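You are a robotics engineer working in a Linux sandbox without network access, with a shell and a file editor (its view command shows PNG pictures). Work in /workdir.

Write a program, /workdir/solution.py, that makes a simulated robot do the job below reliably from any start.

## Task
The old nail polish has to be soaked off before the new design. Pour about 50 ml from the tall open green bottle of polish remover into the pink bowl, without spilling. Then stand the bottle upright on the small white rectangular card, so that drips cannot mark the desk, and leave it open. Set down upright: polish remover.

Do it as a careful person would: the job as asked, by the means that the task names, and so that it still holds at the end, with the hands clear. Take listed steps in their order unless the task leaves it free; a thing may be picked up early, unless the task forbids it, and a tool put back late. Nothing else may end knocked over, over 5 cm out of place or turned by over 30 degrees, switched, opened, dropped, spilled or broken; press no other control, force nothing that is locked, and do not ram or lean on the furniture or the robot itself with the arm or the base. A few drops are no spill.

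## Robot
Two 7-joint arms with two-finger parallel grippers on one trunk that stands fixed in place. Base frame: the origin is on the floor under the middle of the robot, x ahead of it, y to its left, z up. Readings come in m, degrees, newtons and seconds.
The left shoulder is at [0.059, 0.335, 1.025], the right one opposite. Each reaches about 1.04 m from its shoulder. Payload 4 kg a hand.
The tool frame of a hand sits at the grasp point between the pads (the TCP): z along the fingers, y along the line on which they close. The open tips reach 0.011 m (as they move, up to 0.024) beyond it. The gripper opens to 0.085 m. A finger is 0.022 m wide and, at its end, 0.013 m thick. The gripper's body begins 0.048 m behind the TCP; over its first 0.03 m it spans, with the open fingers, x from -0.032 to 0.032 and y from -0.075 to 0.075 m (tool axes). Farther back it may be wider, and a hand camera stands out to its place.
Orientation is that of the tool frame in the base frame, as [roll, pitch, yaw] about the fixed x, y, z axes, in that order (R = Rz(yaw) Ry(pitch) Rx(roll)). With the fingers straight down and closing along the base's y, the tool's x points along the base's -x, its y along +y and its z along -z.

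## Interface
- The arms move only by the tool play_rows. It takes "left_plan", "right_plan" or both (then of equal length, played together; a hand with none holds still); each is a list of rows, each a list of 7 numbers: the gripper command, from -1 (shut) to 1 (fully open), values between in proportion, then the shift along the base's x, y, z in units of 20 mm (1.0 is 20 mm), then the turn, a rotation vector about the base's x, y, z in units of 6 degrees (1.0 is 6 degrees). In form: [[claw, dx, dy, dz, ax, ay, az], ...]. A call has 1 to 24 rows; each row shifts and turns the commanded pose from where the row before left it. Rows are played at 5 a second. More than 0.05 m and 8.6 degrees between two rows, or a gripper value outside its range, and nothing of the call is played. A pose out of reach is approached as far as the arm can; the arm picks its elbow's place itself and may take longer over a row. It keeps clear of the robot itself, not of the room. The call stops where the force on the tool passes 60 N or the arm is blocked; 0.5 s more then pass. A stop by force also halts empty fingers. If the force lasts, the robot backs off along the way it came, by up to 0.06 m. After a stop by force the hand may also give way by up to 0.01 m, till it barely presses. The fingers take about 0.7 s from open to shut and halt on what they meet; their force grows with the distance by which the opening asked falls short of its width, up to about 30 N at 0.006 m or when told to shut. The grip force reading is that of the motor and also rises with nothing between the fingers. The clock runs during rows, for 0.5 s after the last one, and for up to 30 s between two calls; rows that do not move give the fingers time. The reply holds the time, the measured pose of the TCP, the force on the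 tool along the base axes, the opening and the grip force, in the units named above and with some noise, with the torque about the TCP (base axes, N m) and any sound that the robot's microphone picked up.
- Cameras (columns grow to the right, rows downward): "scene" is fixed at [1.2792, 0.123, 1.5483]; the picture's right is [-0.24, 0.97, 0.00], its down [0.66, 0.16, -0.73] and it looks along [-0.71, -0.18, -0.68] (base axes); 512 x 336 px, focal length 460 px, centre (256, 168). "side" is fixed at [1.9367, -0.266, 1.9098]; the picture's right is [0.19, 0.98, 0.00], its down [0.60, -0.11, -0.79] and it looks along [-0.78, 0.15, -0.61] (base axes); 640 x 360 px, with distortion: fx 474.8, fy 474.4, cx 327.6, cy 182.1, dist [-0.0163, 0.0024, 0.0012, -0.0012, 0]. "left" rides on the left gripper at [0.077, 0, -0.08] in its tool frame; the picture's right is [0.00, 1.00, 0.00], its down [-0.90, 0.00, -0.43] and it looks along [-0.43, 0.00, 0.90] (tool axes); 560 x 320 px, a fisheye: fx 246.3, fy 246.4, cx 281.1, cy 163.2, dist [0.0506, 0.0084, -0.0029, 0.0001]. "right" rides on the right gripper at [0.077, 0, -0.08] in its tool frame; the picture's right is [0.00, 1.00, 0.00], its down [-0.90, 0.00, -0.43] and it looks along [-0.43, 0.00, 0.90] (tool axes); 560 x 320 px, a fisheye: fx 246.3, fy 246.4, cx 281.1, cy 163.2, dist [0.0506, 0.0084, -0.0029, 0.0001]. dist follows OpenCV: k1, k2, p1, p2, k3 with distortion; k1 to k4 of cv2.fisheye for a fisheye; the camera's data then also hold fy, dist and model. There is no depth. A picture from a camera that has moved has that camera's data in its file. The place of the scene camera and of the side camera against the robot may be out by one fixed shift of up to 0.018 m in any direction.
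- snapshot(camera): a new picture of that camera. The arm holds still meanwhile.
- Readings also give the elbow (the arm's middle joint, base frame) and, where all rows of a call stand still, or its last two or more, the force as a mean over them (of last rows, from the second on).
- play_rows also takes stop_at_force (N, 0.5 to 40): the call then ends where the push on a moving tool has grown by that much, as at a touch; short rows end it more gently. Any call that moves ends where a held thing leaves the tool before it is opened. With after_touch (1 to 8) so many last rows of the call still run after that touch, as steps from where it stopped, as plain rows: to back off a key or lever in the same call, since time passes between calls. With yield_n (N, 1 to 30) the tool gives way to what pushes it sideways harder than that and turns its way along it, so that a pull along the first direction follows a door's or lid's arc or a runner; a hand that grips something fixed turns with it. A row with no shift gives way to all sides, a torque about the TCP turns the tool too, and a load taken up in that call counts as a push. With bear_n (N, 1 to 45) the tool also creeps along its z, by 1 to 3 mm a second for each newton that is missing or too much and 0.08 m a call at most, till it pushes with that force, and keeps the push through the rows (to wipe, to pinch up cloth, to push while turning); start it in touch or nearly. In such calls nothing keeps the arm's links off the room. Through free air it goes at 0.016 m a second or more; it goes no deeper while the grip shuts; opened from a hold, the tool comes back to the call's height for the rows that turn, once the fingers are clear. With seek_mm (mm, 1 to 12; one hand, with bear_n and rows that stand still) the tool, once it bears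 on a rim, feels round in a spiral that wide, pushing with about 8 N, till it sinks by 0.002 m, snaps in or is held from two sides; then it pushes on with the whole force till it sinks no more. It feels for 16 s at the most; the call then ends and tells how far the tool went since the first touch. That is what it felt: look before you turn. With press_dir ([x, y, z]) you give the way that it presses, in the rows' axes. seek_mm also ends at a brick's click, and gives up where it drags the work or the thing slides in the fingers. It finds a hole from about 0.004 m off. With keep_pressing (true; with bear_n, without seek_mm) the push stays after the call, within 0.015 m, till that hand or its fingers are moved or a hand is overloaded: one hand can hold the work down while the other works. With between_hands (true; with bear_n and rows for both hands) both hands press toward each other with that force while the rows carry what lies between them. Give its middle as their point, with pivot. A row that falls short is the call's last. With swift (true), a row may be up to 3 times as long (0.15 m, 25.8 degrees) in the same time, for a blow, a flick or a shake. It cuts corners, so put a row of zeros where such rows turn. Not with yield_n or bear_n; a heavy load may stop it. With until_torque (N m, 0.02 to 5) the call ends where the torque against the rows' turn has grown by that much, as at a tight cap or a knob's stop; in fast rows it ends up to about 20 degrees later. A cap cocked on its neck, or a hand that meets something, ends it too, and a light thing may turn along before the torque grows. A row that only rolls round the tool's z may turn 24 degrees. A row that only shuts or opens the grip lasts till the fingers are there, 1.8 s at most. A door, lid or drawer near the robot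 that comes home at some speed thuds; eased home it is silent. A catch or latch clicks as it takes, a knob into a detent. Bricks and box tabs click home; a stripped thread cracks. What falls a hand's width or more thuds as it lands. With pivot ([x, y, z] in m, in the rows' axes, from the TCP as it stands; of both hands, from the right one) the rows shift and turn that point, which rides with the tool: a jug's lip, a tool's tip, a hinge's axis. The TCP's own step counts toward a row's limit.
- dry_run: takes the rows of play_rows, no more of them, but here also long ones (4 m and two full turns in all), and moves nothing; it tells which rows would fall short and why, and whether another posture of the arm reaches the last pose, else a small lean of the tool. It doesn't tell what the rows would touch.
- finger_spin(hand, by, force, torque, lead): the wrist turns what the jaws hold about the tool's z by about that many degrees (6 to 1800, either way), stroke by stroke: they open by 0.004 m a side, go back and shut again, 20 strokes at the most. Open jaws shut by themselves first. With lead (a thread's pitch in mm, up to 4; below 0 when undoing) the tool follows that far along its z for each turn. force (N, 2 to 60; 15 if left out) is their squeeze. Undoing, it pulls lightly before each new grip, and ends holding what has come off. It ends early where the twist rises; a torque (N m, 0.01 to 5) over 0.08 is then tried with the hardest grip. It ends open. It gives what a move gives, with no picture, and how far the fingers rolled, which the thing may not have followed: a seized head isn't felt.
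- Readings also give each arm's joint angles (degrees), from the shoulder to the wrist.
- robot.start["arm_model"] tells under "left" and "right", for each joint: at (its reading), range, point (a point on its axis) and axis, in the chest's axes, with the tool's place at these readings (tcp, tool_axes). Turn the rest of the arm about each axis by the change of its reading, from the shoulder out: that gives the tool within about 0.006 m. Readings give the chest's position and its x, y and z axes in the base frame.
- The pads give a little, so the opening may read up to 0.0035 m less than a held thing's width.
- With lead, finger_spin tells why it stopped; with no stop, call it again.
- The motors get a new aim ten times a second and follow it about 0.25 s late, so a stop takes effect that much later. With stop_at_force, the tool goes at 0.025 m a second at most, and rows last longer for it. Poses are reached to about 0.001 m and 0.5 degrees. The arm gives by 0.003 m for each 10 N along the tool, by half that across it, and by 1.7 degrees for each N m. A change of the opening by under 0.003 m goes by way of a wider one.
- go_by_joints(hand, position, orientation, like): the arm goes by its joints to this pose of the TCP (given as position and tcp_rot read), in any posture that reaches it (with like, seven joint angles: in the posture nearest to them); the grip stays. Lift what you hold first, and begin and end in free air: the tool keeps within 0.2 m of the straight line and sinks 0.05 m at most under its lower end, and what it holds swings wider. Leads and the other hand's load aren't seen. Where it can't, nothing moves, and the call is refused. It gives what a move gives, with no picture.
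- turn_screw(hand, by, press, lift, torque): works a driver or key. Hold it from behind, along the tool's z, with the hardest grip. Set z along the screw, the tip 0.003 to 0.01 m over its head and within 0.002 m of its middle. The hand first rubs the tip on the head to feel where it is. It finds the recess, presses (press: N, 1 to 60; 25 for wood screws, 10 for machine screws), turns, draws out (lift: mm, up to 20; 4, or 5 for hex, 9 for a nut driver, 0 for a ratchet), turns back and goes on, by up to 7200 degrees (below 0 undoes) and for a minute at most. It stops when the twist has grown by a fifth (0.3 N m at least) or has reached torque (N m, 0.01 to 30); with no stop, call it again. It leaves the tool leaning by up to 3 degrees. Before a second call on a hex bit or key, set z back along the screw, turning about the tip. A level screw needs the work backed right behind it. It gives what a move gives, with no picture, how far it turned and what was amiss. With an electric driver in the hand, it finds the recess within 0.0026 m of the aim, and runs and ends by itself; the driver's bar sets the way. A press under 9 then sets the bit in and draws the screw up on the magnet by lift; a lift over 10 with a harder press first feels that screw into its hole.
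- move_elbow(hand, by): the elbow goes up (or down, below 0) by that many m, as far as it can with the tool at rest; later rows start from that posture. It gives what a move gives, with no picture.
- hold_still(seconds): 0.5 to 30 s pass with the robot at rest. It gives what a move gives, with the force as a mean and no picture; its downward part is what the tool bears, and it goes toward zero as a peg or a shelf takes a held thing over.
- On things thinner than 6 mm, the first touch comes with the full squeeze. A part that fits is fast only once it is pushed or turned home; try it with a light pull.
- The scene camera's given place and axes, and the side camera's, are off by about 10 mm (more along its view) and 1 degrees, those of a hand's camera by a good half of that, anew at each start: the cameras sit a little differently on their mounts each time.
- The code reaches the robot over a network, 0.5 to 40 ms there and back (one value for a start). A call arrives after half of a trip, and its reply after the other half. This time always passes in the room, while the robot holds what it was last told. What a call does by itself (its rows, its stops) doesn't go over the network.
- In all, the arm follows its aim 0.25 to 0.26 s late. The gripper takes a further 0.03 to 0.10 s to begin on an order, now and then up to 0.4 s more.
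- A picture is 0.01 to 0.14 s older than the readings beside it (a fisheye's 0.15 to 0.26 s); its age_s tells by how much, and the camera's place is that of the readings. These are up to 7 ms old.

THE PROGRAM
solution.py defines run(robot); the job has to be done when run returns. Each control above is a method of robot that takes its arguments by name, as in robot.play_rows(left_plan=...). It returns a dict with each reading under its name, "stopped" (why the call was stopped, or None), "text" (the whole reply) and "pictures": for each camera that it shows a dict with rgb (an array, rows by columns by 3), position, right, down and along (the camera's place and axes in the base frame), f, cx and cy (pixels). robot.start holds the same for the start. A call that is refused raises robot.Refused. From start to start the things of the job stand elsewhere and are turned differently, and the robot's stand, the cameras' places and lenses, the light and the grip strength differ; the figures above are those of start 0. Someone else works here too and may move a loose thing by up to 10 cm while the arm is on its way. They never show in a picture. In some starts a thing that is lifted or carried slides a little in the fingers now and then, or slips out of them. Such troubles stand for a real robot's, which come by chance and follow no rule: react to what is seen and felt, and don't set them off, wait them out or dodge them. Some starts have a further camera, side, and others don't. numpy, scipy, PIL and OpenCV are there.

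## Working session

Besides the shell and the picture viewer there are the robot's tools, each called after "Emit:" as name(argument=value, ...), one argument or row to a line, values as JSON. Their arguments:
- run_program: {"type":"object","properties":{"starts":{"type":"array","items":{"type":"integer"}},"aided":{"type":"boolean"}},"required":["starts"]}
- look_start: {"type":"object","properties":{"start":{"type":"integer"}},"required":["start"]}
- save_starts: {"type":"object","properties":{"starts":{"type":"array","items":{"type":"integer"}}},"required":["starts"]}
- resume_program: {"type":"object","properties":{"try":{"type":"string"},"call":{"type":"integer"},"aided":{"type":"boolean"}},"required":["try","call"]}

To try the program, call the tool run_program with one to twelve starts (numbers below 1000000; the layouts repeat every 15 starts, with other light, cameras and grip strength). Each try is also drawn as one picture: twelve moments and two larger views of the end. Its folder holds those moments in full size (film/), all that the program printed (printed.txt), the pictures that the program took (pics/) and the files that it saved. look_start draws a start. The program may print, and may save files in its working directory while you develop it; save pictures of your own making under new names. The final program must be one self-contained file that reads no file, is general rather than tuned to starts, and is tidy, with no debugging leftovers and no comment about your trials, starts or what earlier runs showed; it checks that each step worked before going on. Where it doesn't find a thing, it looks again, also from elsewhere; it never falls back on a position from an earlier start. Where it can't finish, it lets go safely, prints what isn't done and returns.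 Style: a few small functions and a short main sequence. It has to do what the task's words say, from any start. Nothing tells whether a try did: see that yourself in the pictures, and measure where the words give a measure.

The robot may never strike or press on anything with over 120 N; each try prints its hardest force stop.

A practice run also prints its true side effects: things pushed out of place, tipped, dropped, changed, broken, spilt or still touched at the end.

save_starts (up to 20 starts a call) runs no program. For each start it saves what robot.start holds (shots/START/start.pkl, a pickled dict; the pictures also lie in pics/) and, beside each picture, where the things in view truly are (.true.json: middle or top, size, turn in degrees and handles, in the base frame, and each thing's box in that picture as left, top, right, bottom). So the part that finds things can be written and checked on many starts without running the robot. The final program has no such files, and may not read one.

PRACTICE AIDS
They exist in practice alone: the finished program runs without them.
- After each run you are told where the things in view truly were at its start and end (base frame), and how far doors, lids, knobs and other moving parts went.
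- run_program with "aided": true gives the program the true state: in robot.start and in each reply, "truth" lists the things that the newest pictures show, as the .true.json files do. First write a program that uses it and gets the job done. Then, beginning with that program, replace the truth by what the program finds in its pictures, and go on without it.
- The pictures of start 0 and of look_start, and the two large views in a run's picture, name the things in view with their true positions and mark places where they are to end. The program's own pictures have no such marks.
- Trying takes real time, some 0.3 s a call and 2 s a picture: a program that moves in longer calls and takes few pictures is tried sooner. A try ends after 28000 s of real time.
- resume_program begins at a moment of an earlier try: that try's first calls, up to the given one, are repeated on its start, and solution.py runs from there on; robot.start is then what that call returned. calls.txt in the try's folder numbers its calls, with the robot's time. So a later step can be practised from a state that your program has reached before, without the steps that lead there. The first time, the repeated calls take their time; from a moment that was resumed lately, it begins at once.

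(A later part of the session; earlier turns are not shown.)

View /workdir/pics/a.png

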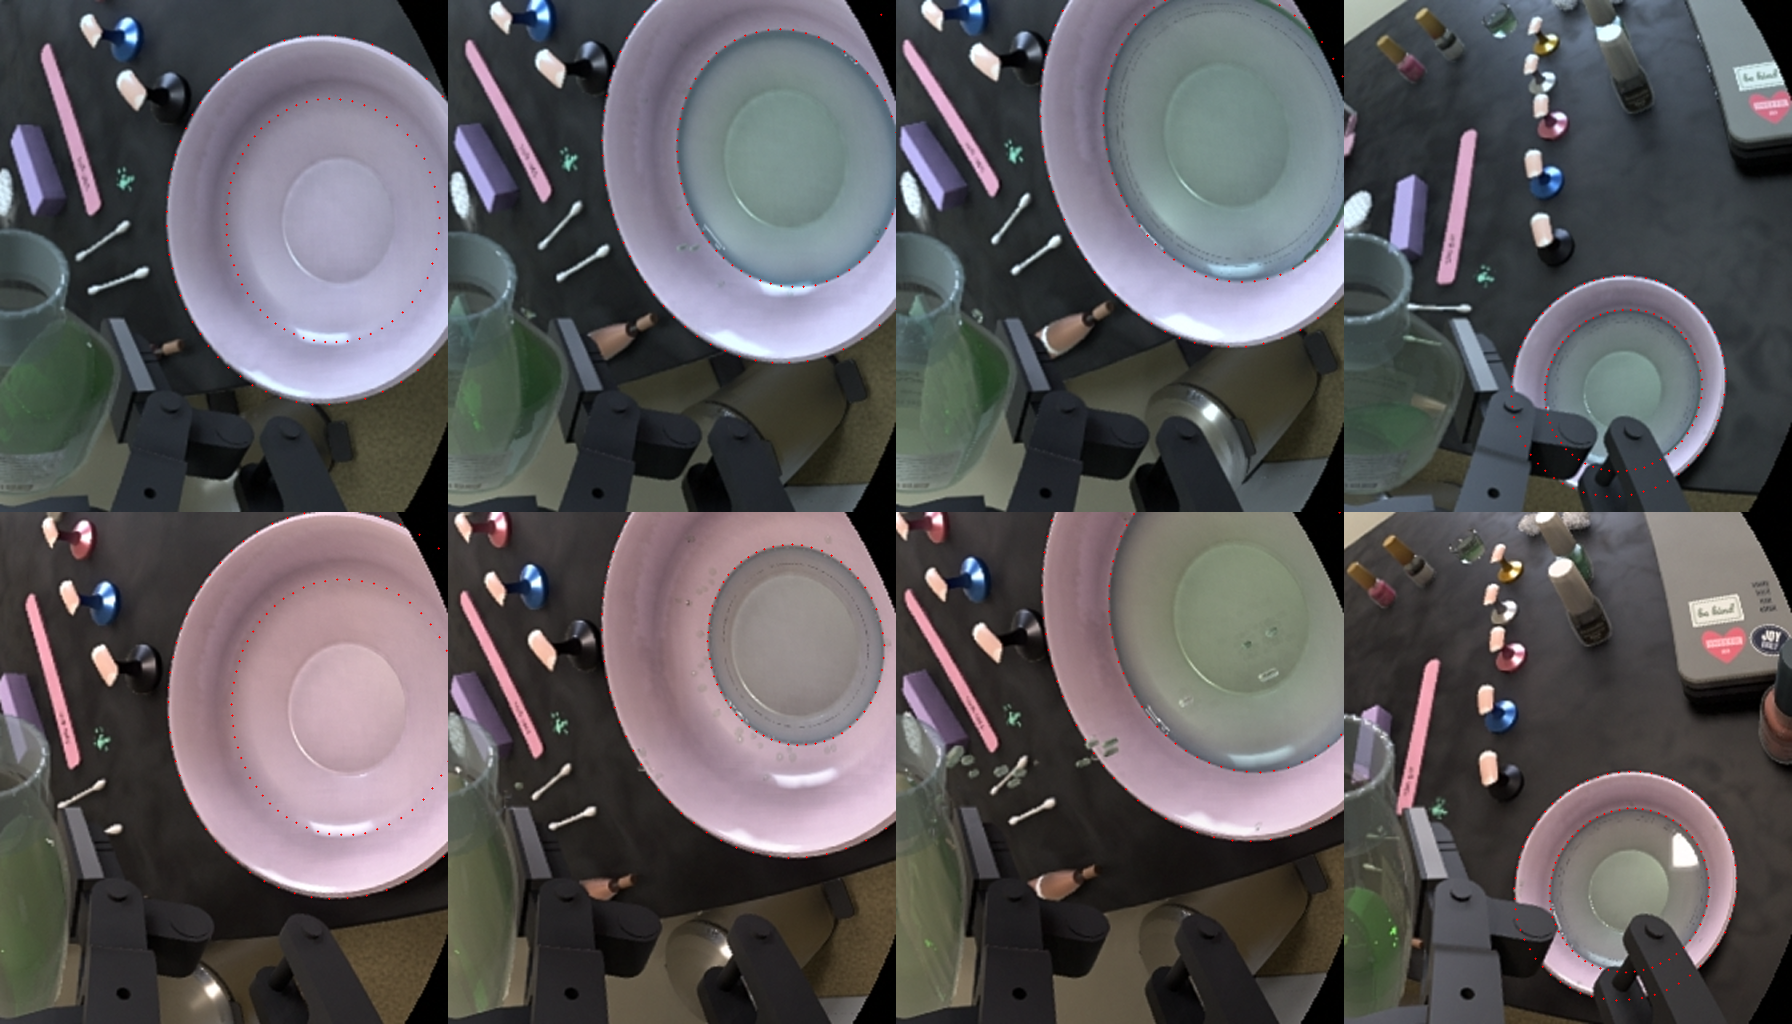

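```bash
cd /workdir; ls; ls dev runs; cat dev/base.py; echo ------; cat dev/e5.py
```

```text
dev
pics
runs
shots
solution.py
start0
summ.py
dev:
D.pkl
base.py
e1.py
e2.py
e3.py
e4.py
e5.py
kin.py
ov.py
pool.py
show.py
v0.py
v1.py

runs:
002_start0
003_start0
004_start0
005_start0
006_start11
006_start2
006_start5
006_start8
007_start11
007_start2
007_start5
007_start8
008_start11
008_start2
import pickle, time
import numpy as np
from scipy.spatial.transform import Rotation as Rot

def tool(head,pitch,roll=0):
    base=np.array([[0,0,1],[0,-1,0],[1,0,0.]])
    return Rot.from_euler('ZYX',[head,pitch,roll],degrees=True)*Rot.from_matrix(base)

class Arm:
    def __init__(s,robot,hand='right'):
        s.robot,s.hand,s.last,s.grip=robot,hand,robot.start,1.0
    def pose(s):
        return np.array(s.last[s.hand+'_position']),Rot.from_euler('xyz',s.last[s.hand+'_tcp_rot'],degrees=True)
    def play(s,rows,**k):
        s.last=s.robot.play_rows(**{s.hand+'_plan':[[float(v) for v in r] for r in rows]},**k)
        if s.last['stopped']: print('STOPPED',s.last['stopped'])
        return s.last
    def move(s,p,R=None,speed=0.15,turn=25,**k):
        p0,R0=s.pose(); d=np.array(p)-p0; w=np.zeros(3) if R is None else (R*R0.inv()).as_rotvec(degrees=True)
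        n=int(np.ceil(max(np.linalg.norm(d)/speed,np.linalg.norm(w)/turn)*5*1.5))+1
        st=np.diff((1-np.cos(np.linspace(0,np.pi,n+1)))/2)
        rows=[[s.grip,*(d*a/0.02),*(w*a/6)] for a in st]
        rows+=[[s.grip,0,0,0,0,0,0]]*2; n+=2
        for i in range(0,n,24):
            s.play(rows[i:i+24],**k)
            if s.last['stopped']: break
        return s.last
    def jump(s,p,R,like=None):
        k={} if like is None else dict(like=like)
        s.last=s.robot.go_by_joints(hand=s.hand,position=[float(v) for v in p],orientation=[float(v) for v in R.as_euler('xyz',degrees=True)],**k)
        return s.last
    def setgrip(s,g,n=5):
        s.grip=g; return s.play([[g,0,0,0,0,0,0]]*n)
    def hold(s,t):
        s.last=s.robot.hold_still(seconds=t); return s.last
    def snap(s,cam=None):
        return {**s.last,**s.robot.snapshot(camera=cam or s.hand)}
------
def truth(r,n): return next((t for t in r['truth'] if t['name'].startswith(n)),None)
def run(robot):
    log=[robot.start]
    try: go(robot,log)
    finally: pickle.dump(log,open('log.pkl','wb'))
def go(robot,log):
    a=Arm(robot); l=Arm(robot,'left'); T={}
    def note(r):
        for n in ('polish remover b','soaking','colour'):
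            t=truth(r,n)
            if t:
                if n in T and n!='polish remover b' and np.linalg.norm(np.subtract(t['centre'],T[n]['centre']))>.004: print('MOVED',n,t['centre'])
                T[n]=t
    def shot(tag,quiet=False):
        r=a.snap(); r['tag']=tag; log.append(r); note(r)
        if not quiet: print(tag,r['time'],r['right_position'],np.round(r['right_joint angles']),r['right_elbow'][2])
    def rel():
        b=T['polish remover b']; p,R=a.pose(); print('   inhand',R.inv().apply(np.array(b['centre'])-p).round(3),b['tilt'],b['yaw'],a.last['right_finger_gap'])
    note(robot.start)
    l.move((0.42,0.58,1.08),speed=.22)
    a.jump((.6,-.28,1.04),tool(0,30),like=[15,12,7,133,-12,-25,5]); shot('v1')
    a.move((.66,-.5,1.04),tool(40,40),speed=.22,turn=35); shot('v2')
    a.move((.66,0,1.04),tool(-30,35),speed=.22,turn=35); shot('v3')
    a.move((.55,.1,1.02),tool(30,25,30),speed=.22,turn=35); shot('v4')
    a.jump((.6,-.28,1.04),tool(0,30),like=[15,12,7,133,-12,-25,5])
    P=20
    for k in range(4):
        b=T['polish remover b']
        head=(b['yaw']+45)%90-45; g=np.array([*b['centre'][:2],0.85])
        if k==0:
            dh=head-40*np.sign(head); a.move(g-0.12*tool(dh,0).apply([0,0,1])+[0,0,.13],tool(dh,25),speed=.22,turn=35); shot('c')
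        R=tool(head,P); f=R.apply([0,0,1]); a.grip=1
        a.move(g-0.13*f+[0,0,.07],R,speed=.22,turn=35); shot('p16')
        a.move(g-0.08*f,R); shot('p08')
        if np.linalg.norm(g[:2]-T['polish remover b']['centre'][:2])>.003: print('MOVED bottle',T['polish remover b']); continue
        a.move(g-.002*f,R,speed=.08); shot('p0')
        a.setgrip(-1,7); print('gap',a.last['right_finger_gap'],a.last['right_gripper_force']); shot('grip',1); rel()
        a.move(g-.002*f+[0,0,.12],R,speed=.1); shot('lift'); rel()
        if a.last['right_finger_gap']>.03: break
        a.setgrip(1); a.move(a.pose()[0]-.1*f)
    up=np.array([0,0,1.]); H=42
    mouth=tool(H,P).inv().apply(.065*up)
    def at(phi,z):
        R=tool(H,P,phi); m=R.apply(mouth); ax=m/.065; dn=ax*ax[2]-up; dn/=np.linalg.norm(dn)+1e-9
        p=np.array(T['soaking']['centre'])-m*.92-.011*dn; p[2]=z; return p,R
    p,R=at(50,.96); a.move(p-[.03,0,0],tool(H,P),speed=.15); shot('carry'); rel()
    a.move(*at(50,.94),speed=.1); shot('pre'); rel()
    a.move(*at(80,.89),speed=.1); shot('pre2'); rel()
    r=a.hold(30); print('W',r['right_mean force'])
    for phi in np.arange(84,102,1.5):
        a.move(*at(phi,.88),speed=.05,turn=8); a.hold(2); r=a.hold(10); shot('pour%.1f'%phi,1)
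        print(phi,round(np.degrees(np.arccos(a.pose()[1].apply(mouth/.065)[2])),1),T['polish remover b']['tilt'],r['right_mean force'][2])
    shot('end'); rel()
    a.move(*at(50,.94),speed=.1); shot('post'); r=a.hold(30); print('W',r['right_mean force'])
    a.move(at(50,.97)[0],tool(H,P),speed=.1); shot('upright'); rel()
    a.move(np.array([.7,-.2,.97]),tool(0,P),speed=.15); shot('back'); rel()
    c=T['colour']; off=(b['yaw']-head)
    h=np.clip((c['yaw']-off+90)%180-90,-45,45); R=tool(h,P); f=R.apply([0,0,1]); g=np.array([*c['centre'][:2],.85])
    a.move(g+[0,0,.12]-.1*tool(h,0).apply([0,0,1]),R); shot('cardlook'); rel()
    g=np.array([*T['colour']['centre'][:2],.85])
    a.move(g+[0,0,.12],R); shot('above'); rel()
    a.move(g+[0,0,.03],R); shot('low'); rel()
    a.play([[-1,0,0,-.1,0,0,0]]*20,stop_at_force=3); print(a.last['right_position'],a.last['right_contact_force']); shot('touch'); rel()
    a.setgrip(1); a.move(a.pose()[0]-.1*f,speed=.08); shot('released'); a.move(a.pose()[0]+[0,0,.1])
```

```bash
cd /workdir; cat dev/v0.py; echo ------; cat dev/v1.py; echo ------; cat dev/pool.py; echo -----; cat dev/show.py; echo ----; cat dev/kin.py
```

```text
import itertools,pickle,glob,time
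import cv2, numpy as np
from scipy.optimize import least_squares, minimize
from scipy.ndimage import map_coordinates
from scipy.spatial.transform import Rotation as Rot
np.set_printoptions(precision=4,suppress=True,linewidth=200)
class View:
    def __init__(s,pic,reading,mount=np.zeros(6)):
        s.rgb=pic['rgb']; s.K=np.array([[pic['f'],0,pic['cx']],[0,pic.get('fy',pic['f']),pic['cy']],[0,0,1]]); s.D=np.array(pic['dist'],float)
        A=np.array([pic['right'],pic['down'],pic['along']]).T
        s.A0=Rot.from_matrix(A).as_matrix(); s.c0=np.array(pic['position']); s.set(mount)
        s.tcp=np.array(reading['right_position']); s.tool=Rot.from_euler('xyz',reading['right_tcp_rot'],degrees=True)
        s.reading=reading
    def set(s,m):
        s.c=s.c0+s.A0@m[:3]; s.A=s.A0@Rot.from_rotvec(m[3:]).as_matrix()
    def project(s,P):
        q=(P-s.c)@s.A; r=np.hypot(q[...,0],q[...,1])+1e-9; t=np.minimum(np.arctan2(r,q[...,2]),1.6); t2=t*t
        d=t*(1+t2*(s.D[0]+t2*(s.D[1]+t2*(s.D[2]+t2*s.D[3]))))
        return q[...,:2]*(d/r)[...,None]*[s.K[0,0],s.K[1,1]]+s.K[:2,2]-OFF
    def rays(s,uv):
        n=cv2.fisheye.undistortPoints((np.asarray(uv,float)+OFF).reshape(-1,1,2),s.K,s.D)[:,0]
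        n=np.c_[n,np.ones(len(n))]; return n/np.linalg.norm(n,axis=1,keepdims=True)
OFF=0.0
def feats(v):
    g=cv2.cvtColor(v.rgb,cv2.COLOR_RGB2GRAY)
    g=(255*(g/255.)**.6).astype(np.uint8)
    k,d=cv2.SIFT_create(1500,contrastThreshold=0.015,enable_precise_upscale=True).detectAndCompute(g,None)
    uv=np.array([p.pt for p in k]); d=np.sqrt(d/d.sum(1,keepdims=True)); ok=np.linalg.norm(uv-v.K[:2,2],axis=1)<270
    return uv[ok],d[ok]
def calibrate(views,verbose=False):
    F=[feats(v) for v in views]; rows=[]
    for i,j in itertools.combinations(range(len(views)),2):
        ms=[m for m,n in cv2.BFMatcher().knnMatch(F[i][1],F[j][1],k=2) if m.distance<.8*n.distance]
        if not ms: continue
        a=F[i][0][[m.queryIdx for m in ms]]; b=F[j][0][[m.trainIdx for m in ms]]; ok=np.linalg.norm(a-b,axis=1)>4
        if ok.any(): rows.append((i,j,views[i].rays(a[ok]),views[j].rays(b[ok])))
    def misses(m):
        for v in views: v.set(m)
        out=[]
        for i,j,a,b in rows:
            a=a@views[i].A.T; b=b@views[j].A.T; t=views[j].c-views[i].c
            na,nb=np.cross(t,a),np.cross(t,b)
            out.append(250*(na*b).sum(1)/np.sqrt((na*na).sum(1)+(nb*nb).sum(1)))
        return np.concatenate(out)
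    m=np.zeros(6); sig=np.array([.008]*3+[.012]*3)
    for sc in (8,3,1,.5):
        keep=np.abs(misses(m))<3*sc
        r=least_squares(lambda m:np.r_[misses(m)[keep],.4*m/sig],m,loss='cauchy',f_scale=sc,x_scale=sig); m=r.x
    e=misses(m)
    if verbose: print('n',len(e),'in',(abs(e)<1).sum(),'med',np.median(abs(e[abs(e)<1.5])).round(2),'mount',(m[:3]*1000).round(1),np.degrees(m[3:]).round(2),'sd',(np.sqrt(np.diag(np.linalg.inv(r.jac.T@r.jac)))*.4*np.r_[[1000]*3,[57.3]*3]).round(2))
    return m
def truth(r,n): return next((t for t in r['truth'] if t['name'].startswith(n)),None)
def load(run):
    L=pickle.load(open(run+'/log.pkl','rb')); V=[]
    for l in L:
        if 'right' in l['pictures']:
            v=View(l['pictures']['right'],l); v.tag=l.get('tag','start'); V.append(v)
    return V
if __name__=='__main__':
    for run in sorted(glob.glob('../runs/007*')):
        V=load(run); print(run); t=time.time()
        calibrate(V[:6],True); print(time.time()-t); calibrate(V[1:6],True); calibrate(V[:3],True);calibrate(V[6:],True); calibrate(V,True)
------
from v0 import *
DESK=.75
def prep(v):
    f=np.log(v.rgb.astype(np.float32)+10)
    v.light=cv2.GaussianBlur(f.mean(2),(0,0),.6); v.green=cv2.GaussianBlur(f[...,1]-f[...,0],(0,0),.9)
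    h,w=f.shape[:2]; uv=np.dstack(np.meshgrid(np.arange(w),np.arange(h))).reshape(-1,2)
    d=v.tool.inv().apply(v.rays(uv)@v.A.T); e=v.tool.inv().apply(v.c-v.tcp); gap=v.reading['right_finger_gap']
    hid=np.linalg.norm(uv-v.K[:2,2],axis=1)>285
    for x,tip in ((.02,-.02),(.012,.025),(0,.025),(-.012,.025)):
        t=(x-e[0])/np.minimum(d[:,0],-1e-6); y=np.abs(e[1]+t*d[:,1]); z=e[2]+t*d[:,2]
        hid|=(y<np.minimum(.08,gap/2+.02+np.maximum(-z,0)*1.5))&(z<tip)&((y>gap/2-.002+np.minimum(0,z+.02)*.6)|(z<-.046))
    v.clear=~hid.reshape(h,w)
def samp(img,uv):
    return cv2.remap(img,uv.astype(np.float32).reshape(1,-1,2),None,cv2.INTER_LINEAR,borderMode=cv2.BORDER_CONSTANT)[0]
PROF=np.array([[0,.033,.017],[.006,.037,.0205],[.06,.036,.0205],[.10,.034,.0195],[.125,.031,.018],[.14,.02,.014],[.147,.012,.012],[.165,.012,.012]])
def bottle_outline(o,R,eye,prof=None):
    prof=PROF if prof is None else prof
    C=R.T@(eye-o); z=np.linspace(.005,.163,54)
    a,b=np.interp(z,prof[:,0],prof[:,1]),np.interp(z,prof[:,0],prof[:,2]); da,db=np.gradient(a,z),np.gradient(b,z)
    mid=np.arctan2(a*C[1],b*C[0]); hyp=np.hypot(a*C[1],b*C[0]); P=[];N=[]
    for sg in (-1,1):
        t=mid+sg*np.pi/2
        for _ in range(3):
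            k=da*b*np.cos(t)**2+a*db*np.sin(t)**2; q=(a*b+(C[2]-z)*k)/hyp; t=mid+sg*np.arccos(np.clip(q,-1,1))
        ok=abs(q)<.9
        P.append(np.c_[a*np.cos(t),b*np.sin(t),z][ok]); N.append(np.c_[b*np.cos(t),a*np.sin(t),-k][ok])
    t=np.linspace(0,2*np.pi,24,endpoint=False)+mid[-1]; t=t[5:20]
    P.append(np.c_[prof[-1,1]*np.cos(t),prof[-1,2]*np.sin(t),0*t+prof[-1,0]]); N.append(np.c_[np.cos(t),np.sin(t),0*t])
    t=mid[0]+np.linspace(-1.2,1.2,20)
    P.append(np.c_[prof[0,1]*np.cos(t),prof[0,2]*np.sin(t),0*t+prof[0,0]]); N.append(np.c_[prof[0,2]*np.cos(t),prof[0,1]*np.sin(t),0*t])
    N=np.concatenate(N); N/=np.linalg.norm(N,axis=1,keepdims=True)
    return np.concatenate(P)@R.T+o,N@R.T
def steps(v,P,N,px=1.3):
    uv=v.project(P); n=v.project(P+1e-4*N)-uv; n*=px/np.linalg.norm(n,axis=1,keepdims=True)
    ok=samp(v.clear.view(np.uint8),uv)>0
    return (samp(v.light,uv-n)-samp(v.light,uv+n))[ok],(samp(v.green,uv-n)-samp(v.green,uv+n))[ok]
def glass(dl,dg): return np.tanh(dg/.04)+.6*np.tanh(np.abs(dl)/.15)
def upright(x): return np.array([x[0],x[1],DESK]),Rot.from_euler('z',x[2]).as_matrix()
def bscore(V,x,prof=None,px=1.3):
    o,R=upright(x); e=np.concatenate([glass(*steps(v,*bottle_outline(o,R,v.c,prof),px)) for v in V]); return e.sum()/(len(e)+20)
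def nm(f,x0,st,n=200):
    x0=np.array(x0,float); r=minimize(lambda u:-f(x0+u*st),np.zeros(len(x0)),method='Nelder-Mead',options=dict(initial_simplex=np.vstack([np.zeros(len(x0)),np.eye(len(x0))]),xatol=.03,fatol=1e-3,maxfev=n)); return x0+r.x*st,-r.fun
def dataset():
    D=[]
    for run in sorted(glob.glob('../runs/007*')+glob.glob('../runs/008*')):
        V=load(run); k=[v.tag for v in V].index('p0'); V=V[:k+1]; m=calibrate(V[:-1]); V[-1].set(m)
        for v in V: prep(v)
        b=truth(V[0].reading,'polish remover b'); D.append((run,V,np.array([*b['centre'][:2],np.radians(b['yaw'])])))
    return D
if __name__=='__main__':
    from show import mont
    D=dataset(); pickle.dump(D,open('D.pkl','wb'))
    mont([(v.rgb*(.4+.6*v.clear[...,None])).astype(np.uint8) for _,V,_ in D for v in (V[2],)],3,1)
    prof=np.array([[0.002,.034,.018],[.008,.037,.0205],[.03,.037,.0205],[.06,.036,.0205],[.10,.034,.0195],[.118,.032,.0185],[.128,.029,.017],[.138,.021,.0145],[.147,.012,.012],[.165,.012,.012]])
    X=[x for _,_,x in D]
    for it in range(3):
        for i,(run,V,x0) in enumerate(D):
            X[i],s=nm(lambda x:bscore(V[:-1],x,prof),X[i],np.array([.002,.002,.05])); print(run,((X[i]-x0)*[1000,1000,57.3]).round(1),round(s,2),[round(float(bscore([v],X[i],prof)),2) for v in V])
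        tot=lambda p:sum(bscore([v for v in V if v.tag[0] in 'cp' and v.tag!='p0'],x,p) for (_,V,_),x in zip(D,X))
        for r in range(len(prof)):
            for c in (1,2):
                def tr(d):
                    p=prof.copy(); p[r,c]+=d
                    if r>=len(prof)-2: p[r,1:]=p[r,c]
                    return p
                prof=max((tr(d) for d in np.arange(-.0015,.0016,.0003)),key=tot)
        print(prof*1000)
------
from v1 import *
from show import mont
def ring(x,y,z,r,n=120):
    t=np.linspace(0,2*np.pi,n,endpoint=False); N=np.c_[np.cos(t),np.sin(t),0*t]; return N*r+[x,y,z],N
def rimscore(V,x,y,z,r):
    e=np.concatenate([np.tanh(steps(v,*ring(x,y,z,r))[0]/1.0) for v in V]); return e.sum()/(len(e)+20)
def poolscore(V,x,y,z,r):
    e=np.concatenate([np.tanh(steps(v,*ring(x,y,z,r),2)[1]/.15) for v in V]); return e.sum()/(len(e)+20)
if __name__=='__main__':
  ims=[]
  for s in (2,11):
    V=load(f'../runs/008_start{s}'); m=calibrate(V[:8]+[v for v in V if v.tag in('carry','pre','pre2')],True)
    for v in V: v.set(m); prep(v)
    c=truth(V[0].reading,'soaking')['centre']; W=[v for v in V if v.tag in('v4','pre','pre2','pour84.0','end','post')]
    x,sc=nm(lambda x:rimscore(W,*x),[c[0],c[1],.796,.06],.002,600); print(c,x,sc); Z,RR=x[2:]
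    for v in V:
        if v.tag[:4] in('pour','end','post'):
            xy,sc=nm(lambda q:rimscore([v],*q,Z,RR),x[:2],.002)
            best=max(((poolscore([v],*xy,z,r),z,r) for z in np.arange(.752,.785,.002) for r in np.arange(.018,.055,.002)))
            zr,s2=nm(lambda q:poolscore([v],*xy,*q),best[1:],.001)
            print(v.tag,xy,round(sc,2),(zr-[.75,0])*1000,round(s2,2))
            if v.tag in('pour84.0','pour96.0','end','post'):
                im=cv2.resize(v.rgb[:,280:],None,fx=2,fy=2,interpolation=cv2.INTER_CUBIC)
                for P in (ring(*xy,Z,RR,60)[0],ring(*xy,*zr,60)[0]):
                    for p in (v.project(P)-[280,0])*2+.5: cv2.circle(im,tuple(p.round().astype(int)),1,(255,0,0),-1)
                ims.append(im)
  mont(ims,4,.8)
-----
import pickle,numpy as np,cv2,sys
def mont(ims,cols=2,sc=1.5,out='/workdir/pics/a.png'):
    ims=[cv2.resize(i,None,fx=sc,fy=sc,interpolation=cv2.INTER_CUBIC) for i in ims]
    h=max(i.shape[0] for i in ims); w=max(i.shape[1] for i in ims)
    M=np.zeros((h*((len(ims)+cols-1)//cols),w*cols,3),np.uint8)
    for k,i in enumerate(ims): M[k//cols*h:k//cols*h+i.shape[0],k%cols*w:k%cols*w+i.shape[1]]=i
    cv2.imwrite(out,M[...,::-1])
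if __name__=='__main__':
    L=pickle.load(open(sys.argv[1]+'/log.pkl','rb'))
    mont([p['rgb'] for l in L[1:] for p in l['pictures'].values()],int(sys.argv[2]) if len(sys.argv)>2 else 2,float(sys.argv[3]) if len(sys.argv)>3 else 1.5)
----
import pickle,numpy as np
from scipy.spatial.transform import Rotation as Ro
from scipy.optimize import least_squares
np.set_printoptions(precision=3,suppress=True,linewidth=200)
st=pickle.load(open('/workdir/shots/0/start.pkl','rb'))
def fk(q,h='right',pts=False):
    m=st['arm_model'][h]; R=np.eye(3); t=np.zeros(3); P=[]
    for i in range(7):
        a=np.array(m['axis'][i]); p=np.array(m['point'][i]); P.append(R@p+t+[0,0,1.025])
        r=Ro.from_rotvec(a/np.linalg.norm(a)*np.radians(q[i]-m['at'][i])).as_matrix()
        t=t+R@(p-r@p); R=R@r
    out=(R@m['tcp']+t+[0,0,1.025], R@np.array(m['tool_axes']).T)
    return out+(np.array(P),) if pts else out
def tool(head,pitch,roll=0):
    base=np.array([[0,0,1],[0,-1,0],[1,0,0.]])
    return Ro.from_euler('ZYX',[head,pitch,roll],degrees=True).as_matrix()@base
def ik(p,R,q0,h='right'):
    rng=np.array(st['arm_model'][h]['range'])
    def f(q):
        pp,RR=fk(q,h)
        return np.r_[(pp-p)*1000,Ro.from_matrix(RR@R.T).as_rotvec()*200,(q-q0)*0.002]
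    r=least_squares(f,np.clip(q0,rng[:,0]+1,rng[:,1]-1),bounds=(rng[:,0],rng[:,1]))
    return r.x,np.linalg.norm(r.fun[:6])
if __name__=='__main__':
    s=pickle.load(open('/workdir/shots/10/start.pkl','rb'))
    print(fk(s['right_joint angles']),s['right_position'])
    q0=np.array([0,30,0,90,0,30,-90.])
    for p,hd,pt,rl in [((.55,-.25,1.05),0,45,0),((.7,-.45,1.05),50,45,0),((.65,0,1.05),-40,45,0),((.714,-.136,.85),0,20,0),((.714,-.136,.85),86,20,0),((.68,-.326,.85),12,20,0),((.617,-.36,.85),-18,20,0),((.617,-.36,.85),72,20,0),((.93,-.3,.85),0,20,0),((.62,.336,.9),45,20,0),((.62,.336,.9),45,20,90)]:
        q,e=ik(np.array(p),tool(hd,pt,rl),q0); P=fk(q,pts=True)[2]; print(p,hd,pt,rl,q.round(),round(e,1),P[3],P[5])
```

```bash
cd /workdir; cat summ.py; ls shots shots/0 shots/0/pics; cat shots/0/pics/*right*.true.json | head -c 5000; echo; tail -40 runs/008_start2/printed.txt
```

```text
import json,glob,pickle,sys
for s in range(15):
    th={}
    for f in glob.glob(f'shots/{s}/pics/*.true.json'):
        for t in json.load(open(f))['things']: th[t['name']]=t
    st=pickle.load(open(f'shots/{s}/start.pkl','rb'))
    print('--',s,list(st['pictures']),st['left_position'],st['right_position'],st['chest position'], st['pictures']['scene']['position'])
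    for n in ['polish remover bottle','soaking bowl','colour test card']:
        t=th.get(n); print('   ',n,t and (t['centre'],t['size'],t['yaw'],t['foot_top_z']))
    print('    ',len(th),[n for n in th if n not in ['polish remover bottle','soaking bowl','colour test card']] if s<2 else '')
shots:
0
1
10
11
12
13
14
2
3
4
5
6
7
8
9

shots/0:
pics
start.pkl

shots/0/pics:
000_left.json
000_left.png
000_left.true.json
000_right.json
000_right.png
000_right.true.json
000_scene.json
000_scene.png
000_scene.true.json
000_side.json
000_side.png
000_side.true.json
{"time_s": 0.0, "things": [{"name": "polish remover bottle", "centre": [0.714, -0.136, 0.832], "size": [0.074, 0.041, 0.165], "yaw": -94.0, "tilt": 0, "foot_top_z": [0.75, 0.915], "box": [336, 223, 396, 308]}, {"name": "soaking bowl", "centre": [0.64, 0.3, 0.773], "size": [0.12, 0.117, 0.046], "yaw": -90.0, "tilt": 0, "foot_top_z": [0.75, 0.796], "box": [507, 178, 548, 226]}, {"name": "colour test card", "centre": [0.832, -0.325, 0.75], "size": [0.085, 0.055, 0.001], "yaw": -83.0, "tilt": 0, "foot_top_z": [0.75, 0.751], "box": [244, 261, 285, 279]}, {"name": "top coat brush cap", "centre": [0.678, -0.207, 0.79], "size": [0.018, 0.018, 0.044], "yaw": 170.0, "tilt": 0, "foot_top_z": [0.768, 0.812], "box": [322, 225, 334, 243]}, {"name": "mobile phone", "centre": [0.645, -0.225, 0.756], "size": [0.108, 0.052, 0.012], "yaw": -172.0, "tilt": 0, "foot_top_z": [0.75, 0.762], "box": [300, 178, 333, 231]}, {"name": "base coat brush cap", "centre": [0.745, 0.133, 0.794], "size": [0.025, 0.025, 0.076], "yaw": -174.0, "tilt": 0, "foot_top_z": [0.756, 0.832], "box": [461, 240, 482, 260]}, {"name": "top coat bottle", "centre": [0.678, -0.207, 0.78], "size": [0.019, 0.019, 0.037], "yaw": 170.0, "tilt": 0, "foot_top_z": [0.762, 0.799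], "box": [320, 219, 331, 230]}, {"name": "clear palette dish", "centre": [0.682, 0.089, 0.756], "size": [0.087, 0.085, 0.012], "yaw": 161.0, "tilt": 0, "foot_top_z": [0.75, 0.762], "box": [437, 198, 472, 233]}, {"name": "red polish brush cap", "centre": [0.737, 0.057, 0.796], "size": [0.025, 0.025, 0.08], "yaw": -165.0, "tilt": 0, "foot_top_z": [0.756, 0.836], "box": [435, 239, 456, 259]}, {"name": "base coat bottle", "centre": [0.745, 0.133, 0.778], "size": [0.037, 0.037, 0.056], "yaw": -174.0, "tilt": 0, "foot_top_z": [0.75, 0.806], "box": [450, 227, 472, 251]}, {"name": "cotton wad", "centre": [0.618, 0.0, 0.757], "corners": [[0.647, -0.01, 0.755], [0.63, 0.025, 0.755], [0.601, 0.01, 0.754], [0.594, -0.021, 0.755]], "top_z": 0.776, "box": [418, 177, 441, 205]}, {"name": "black-footed practice nail", "centre": [0.737, 0.335, 0.767], "size": [0.031, 0.03, 0.034], "yaw": 14.0, "tilt": 0, "foot_top_z": [0.75, 0.784], "box": [506, 218, 522, 237]}, {"name": "dotting tool", "centre": [0.652, -0.092, 0.753], "size": [0.131, 0.007, 0.006], "yaw": 65.0, "tilt": 0, "foot_top_z": [0.75, 0.756], "box": [356, 192, 408, 220]}, {"name": "remover cap", "centre": [0.61, -0.06, 0.759], "size": [0.029, 0.029, 0.018], "yaw": -90.0, "tilt": 0, "foot_top_z": [0.75, 0.768], "box": [396, 180, 414, 199]}, {"name": "silver glitter pot lid", "centre": [0.75, 0.091, 0.764], "size": [0.025, 0.025, 0.007], "yaw": -90.0, "tilt": 0, "foot_top_z": [0.761, 0.768], "box": [444, 235, 452, 245]}, {"name": "red polish bottle", "centre": [0.737, 0.057, 0.775], "size": [0.035, 0.035, 0.05], "yaw": -165.0, "tilt": 0, "foot_top_z": [0.75, 0.8], "box": [426, 227, 448, 248]}]}
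lift 67.0 [0.6934, -0.3369, 0.9715] [-48.  76. -86. 124. -28. -73.  84.] 1.1334
   inhand [-0.016  0.     0.008] 1 90.0 0.0672
carry 75.5 [0.6221, 0.3228, 0.9585] [ 22.  82. -82.  76. -29. -56.  96.] 1.0859
   inhand [-0.025 -0.     0.008] 3 126.0 0.0645
pre 79.8 [0.6528, 0.3226, 0.9402] [ 22.  94. -99.  72. -22. -57.  63.] 0.9994
   inhand [-0.025  0.     0.008] 46 101.0 0.0645
pre2 83.0 [0.6532, 0.3345, 0.89] [  26.  104. -109.   69.  -13.  -57.   40.] 0.9248
   inhand [-0.026  0.     0.007] 73 59.0 0.0645
W [0.0, 0.03, -1.34]
84.0 78.0 77 -1.38
85.5 79.2 78 -1.3
87.0 80.7 79 -1.29
88.5 81.9 81 -1.4
90.0 83.4 82 -1.3
91.5 84.6 83 -1.31
93.0 86.2 85 -1.31
94.5 87.0 85 -1.22
96.0 88.6 87 -1.14
97.5 90.2 88 -1.0
99.0 90.9 89 -0.96
100.5 92.6 91 -0.82
end 288.7 [0.6598, 0.3357, 0.8798] [  27.  109. -117.   68.   -9.  -56.   25.] 0.8944
   inhand [-0.026 -0.     0.007] 91 15.0 0.0645
post 293.1 [0.6532, 0.3225, 0.9399] [ 22.  94. -99.  72. -22. -57.  63.] 1.0017
W [0.01, -0.04, -0.78]
upright 327.9 [0.6518, 0.3238, 0.971] [ 22.  81. -83.  71. -33. -51. 101.] 1.0906
   inhand [-0.026  0.001  0.008] 4 125.0 0.0645
back 335.0 [0.7002, -0.2004, 0.9698] [-25.  76. -84. 119. -29. -89.  78.] 1.13
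   inhand [-0.028  0.001  0.007] 6 76.0 0.0623
cardlook 337.9 [0.8285, -0.2997, 0.9703] [-34.  78. -83.  98. -29. -62.  91.] 1.1137
   inhand [-0.028  0.     0.006] 6 75.0 0.0623
above 340.3 [0.9302, -0.3017, 0.97] [-27.  80. -81.  75. -33. -48. 100.] 1.1051
   inhand [-0.027  0.     0.007] 6 75.0 0.0623
low 342.4 [0.9295, -0.2998, 0.88] [-26.  89. -79.  75. -21. -48.  93.] 1.0373
   inhand [-0.028  0.001  0.006] 6 75.0 0.0623
STOPPED stopped in row 11 (right hand): the force on the tool changed by as much as was asked; the commanded pose now lies on the row's line, as far along as the tool got
[0.9286, -0.3001, 0.8629] [1.0, -0.4, -0.2]
touch 345.2 [0.9286, -0.3001, 0.8629] [-26.  91. -79.  75. -18. -48.  93.] 1.023
   inhand [-0.028  0.001  0.006] 6 75.0 0.0623
released 350.1 [0.8336, -0.2982, 0.8966] [-34.  87. -80.  98. -18. -63.  88.] 1.0502
```

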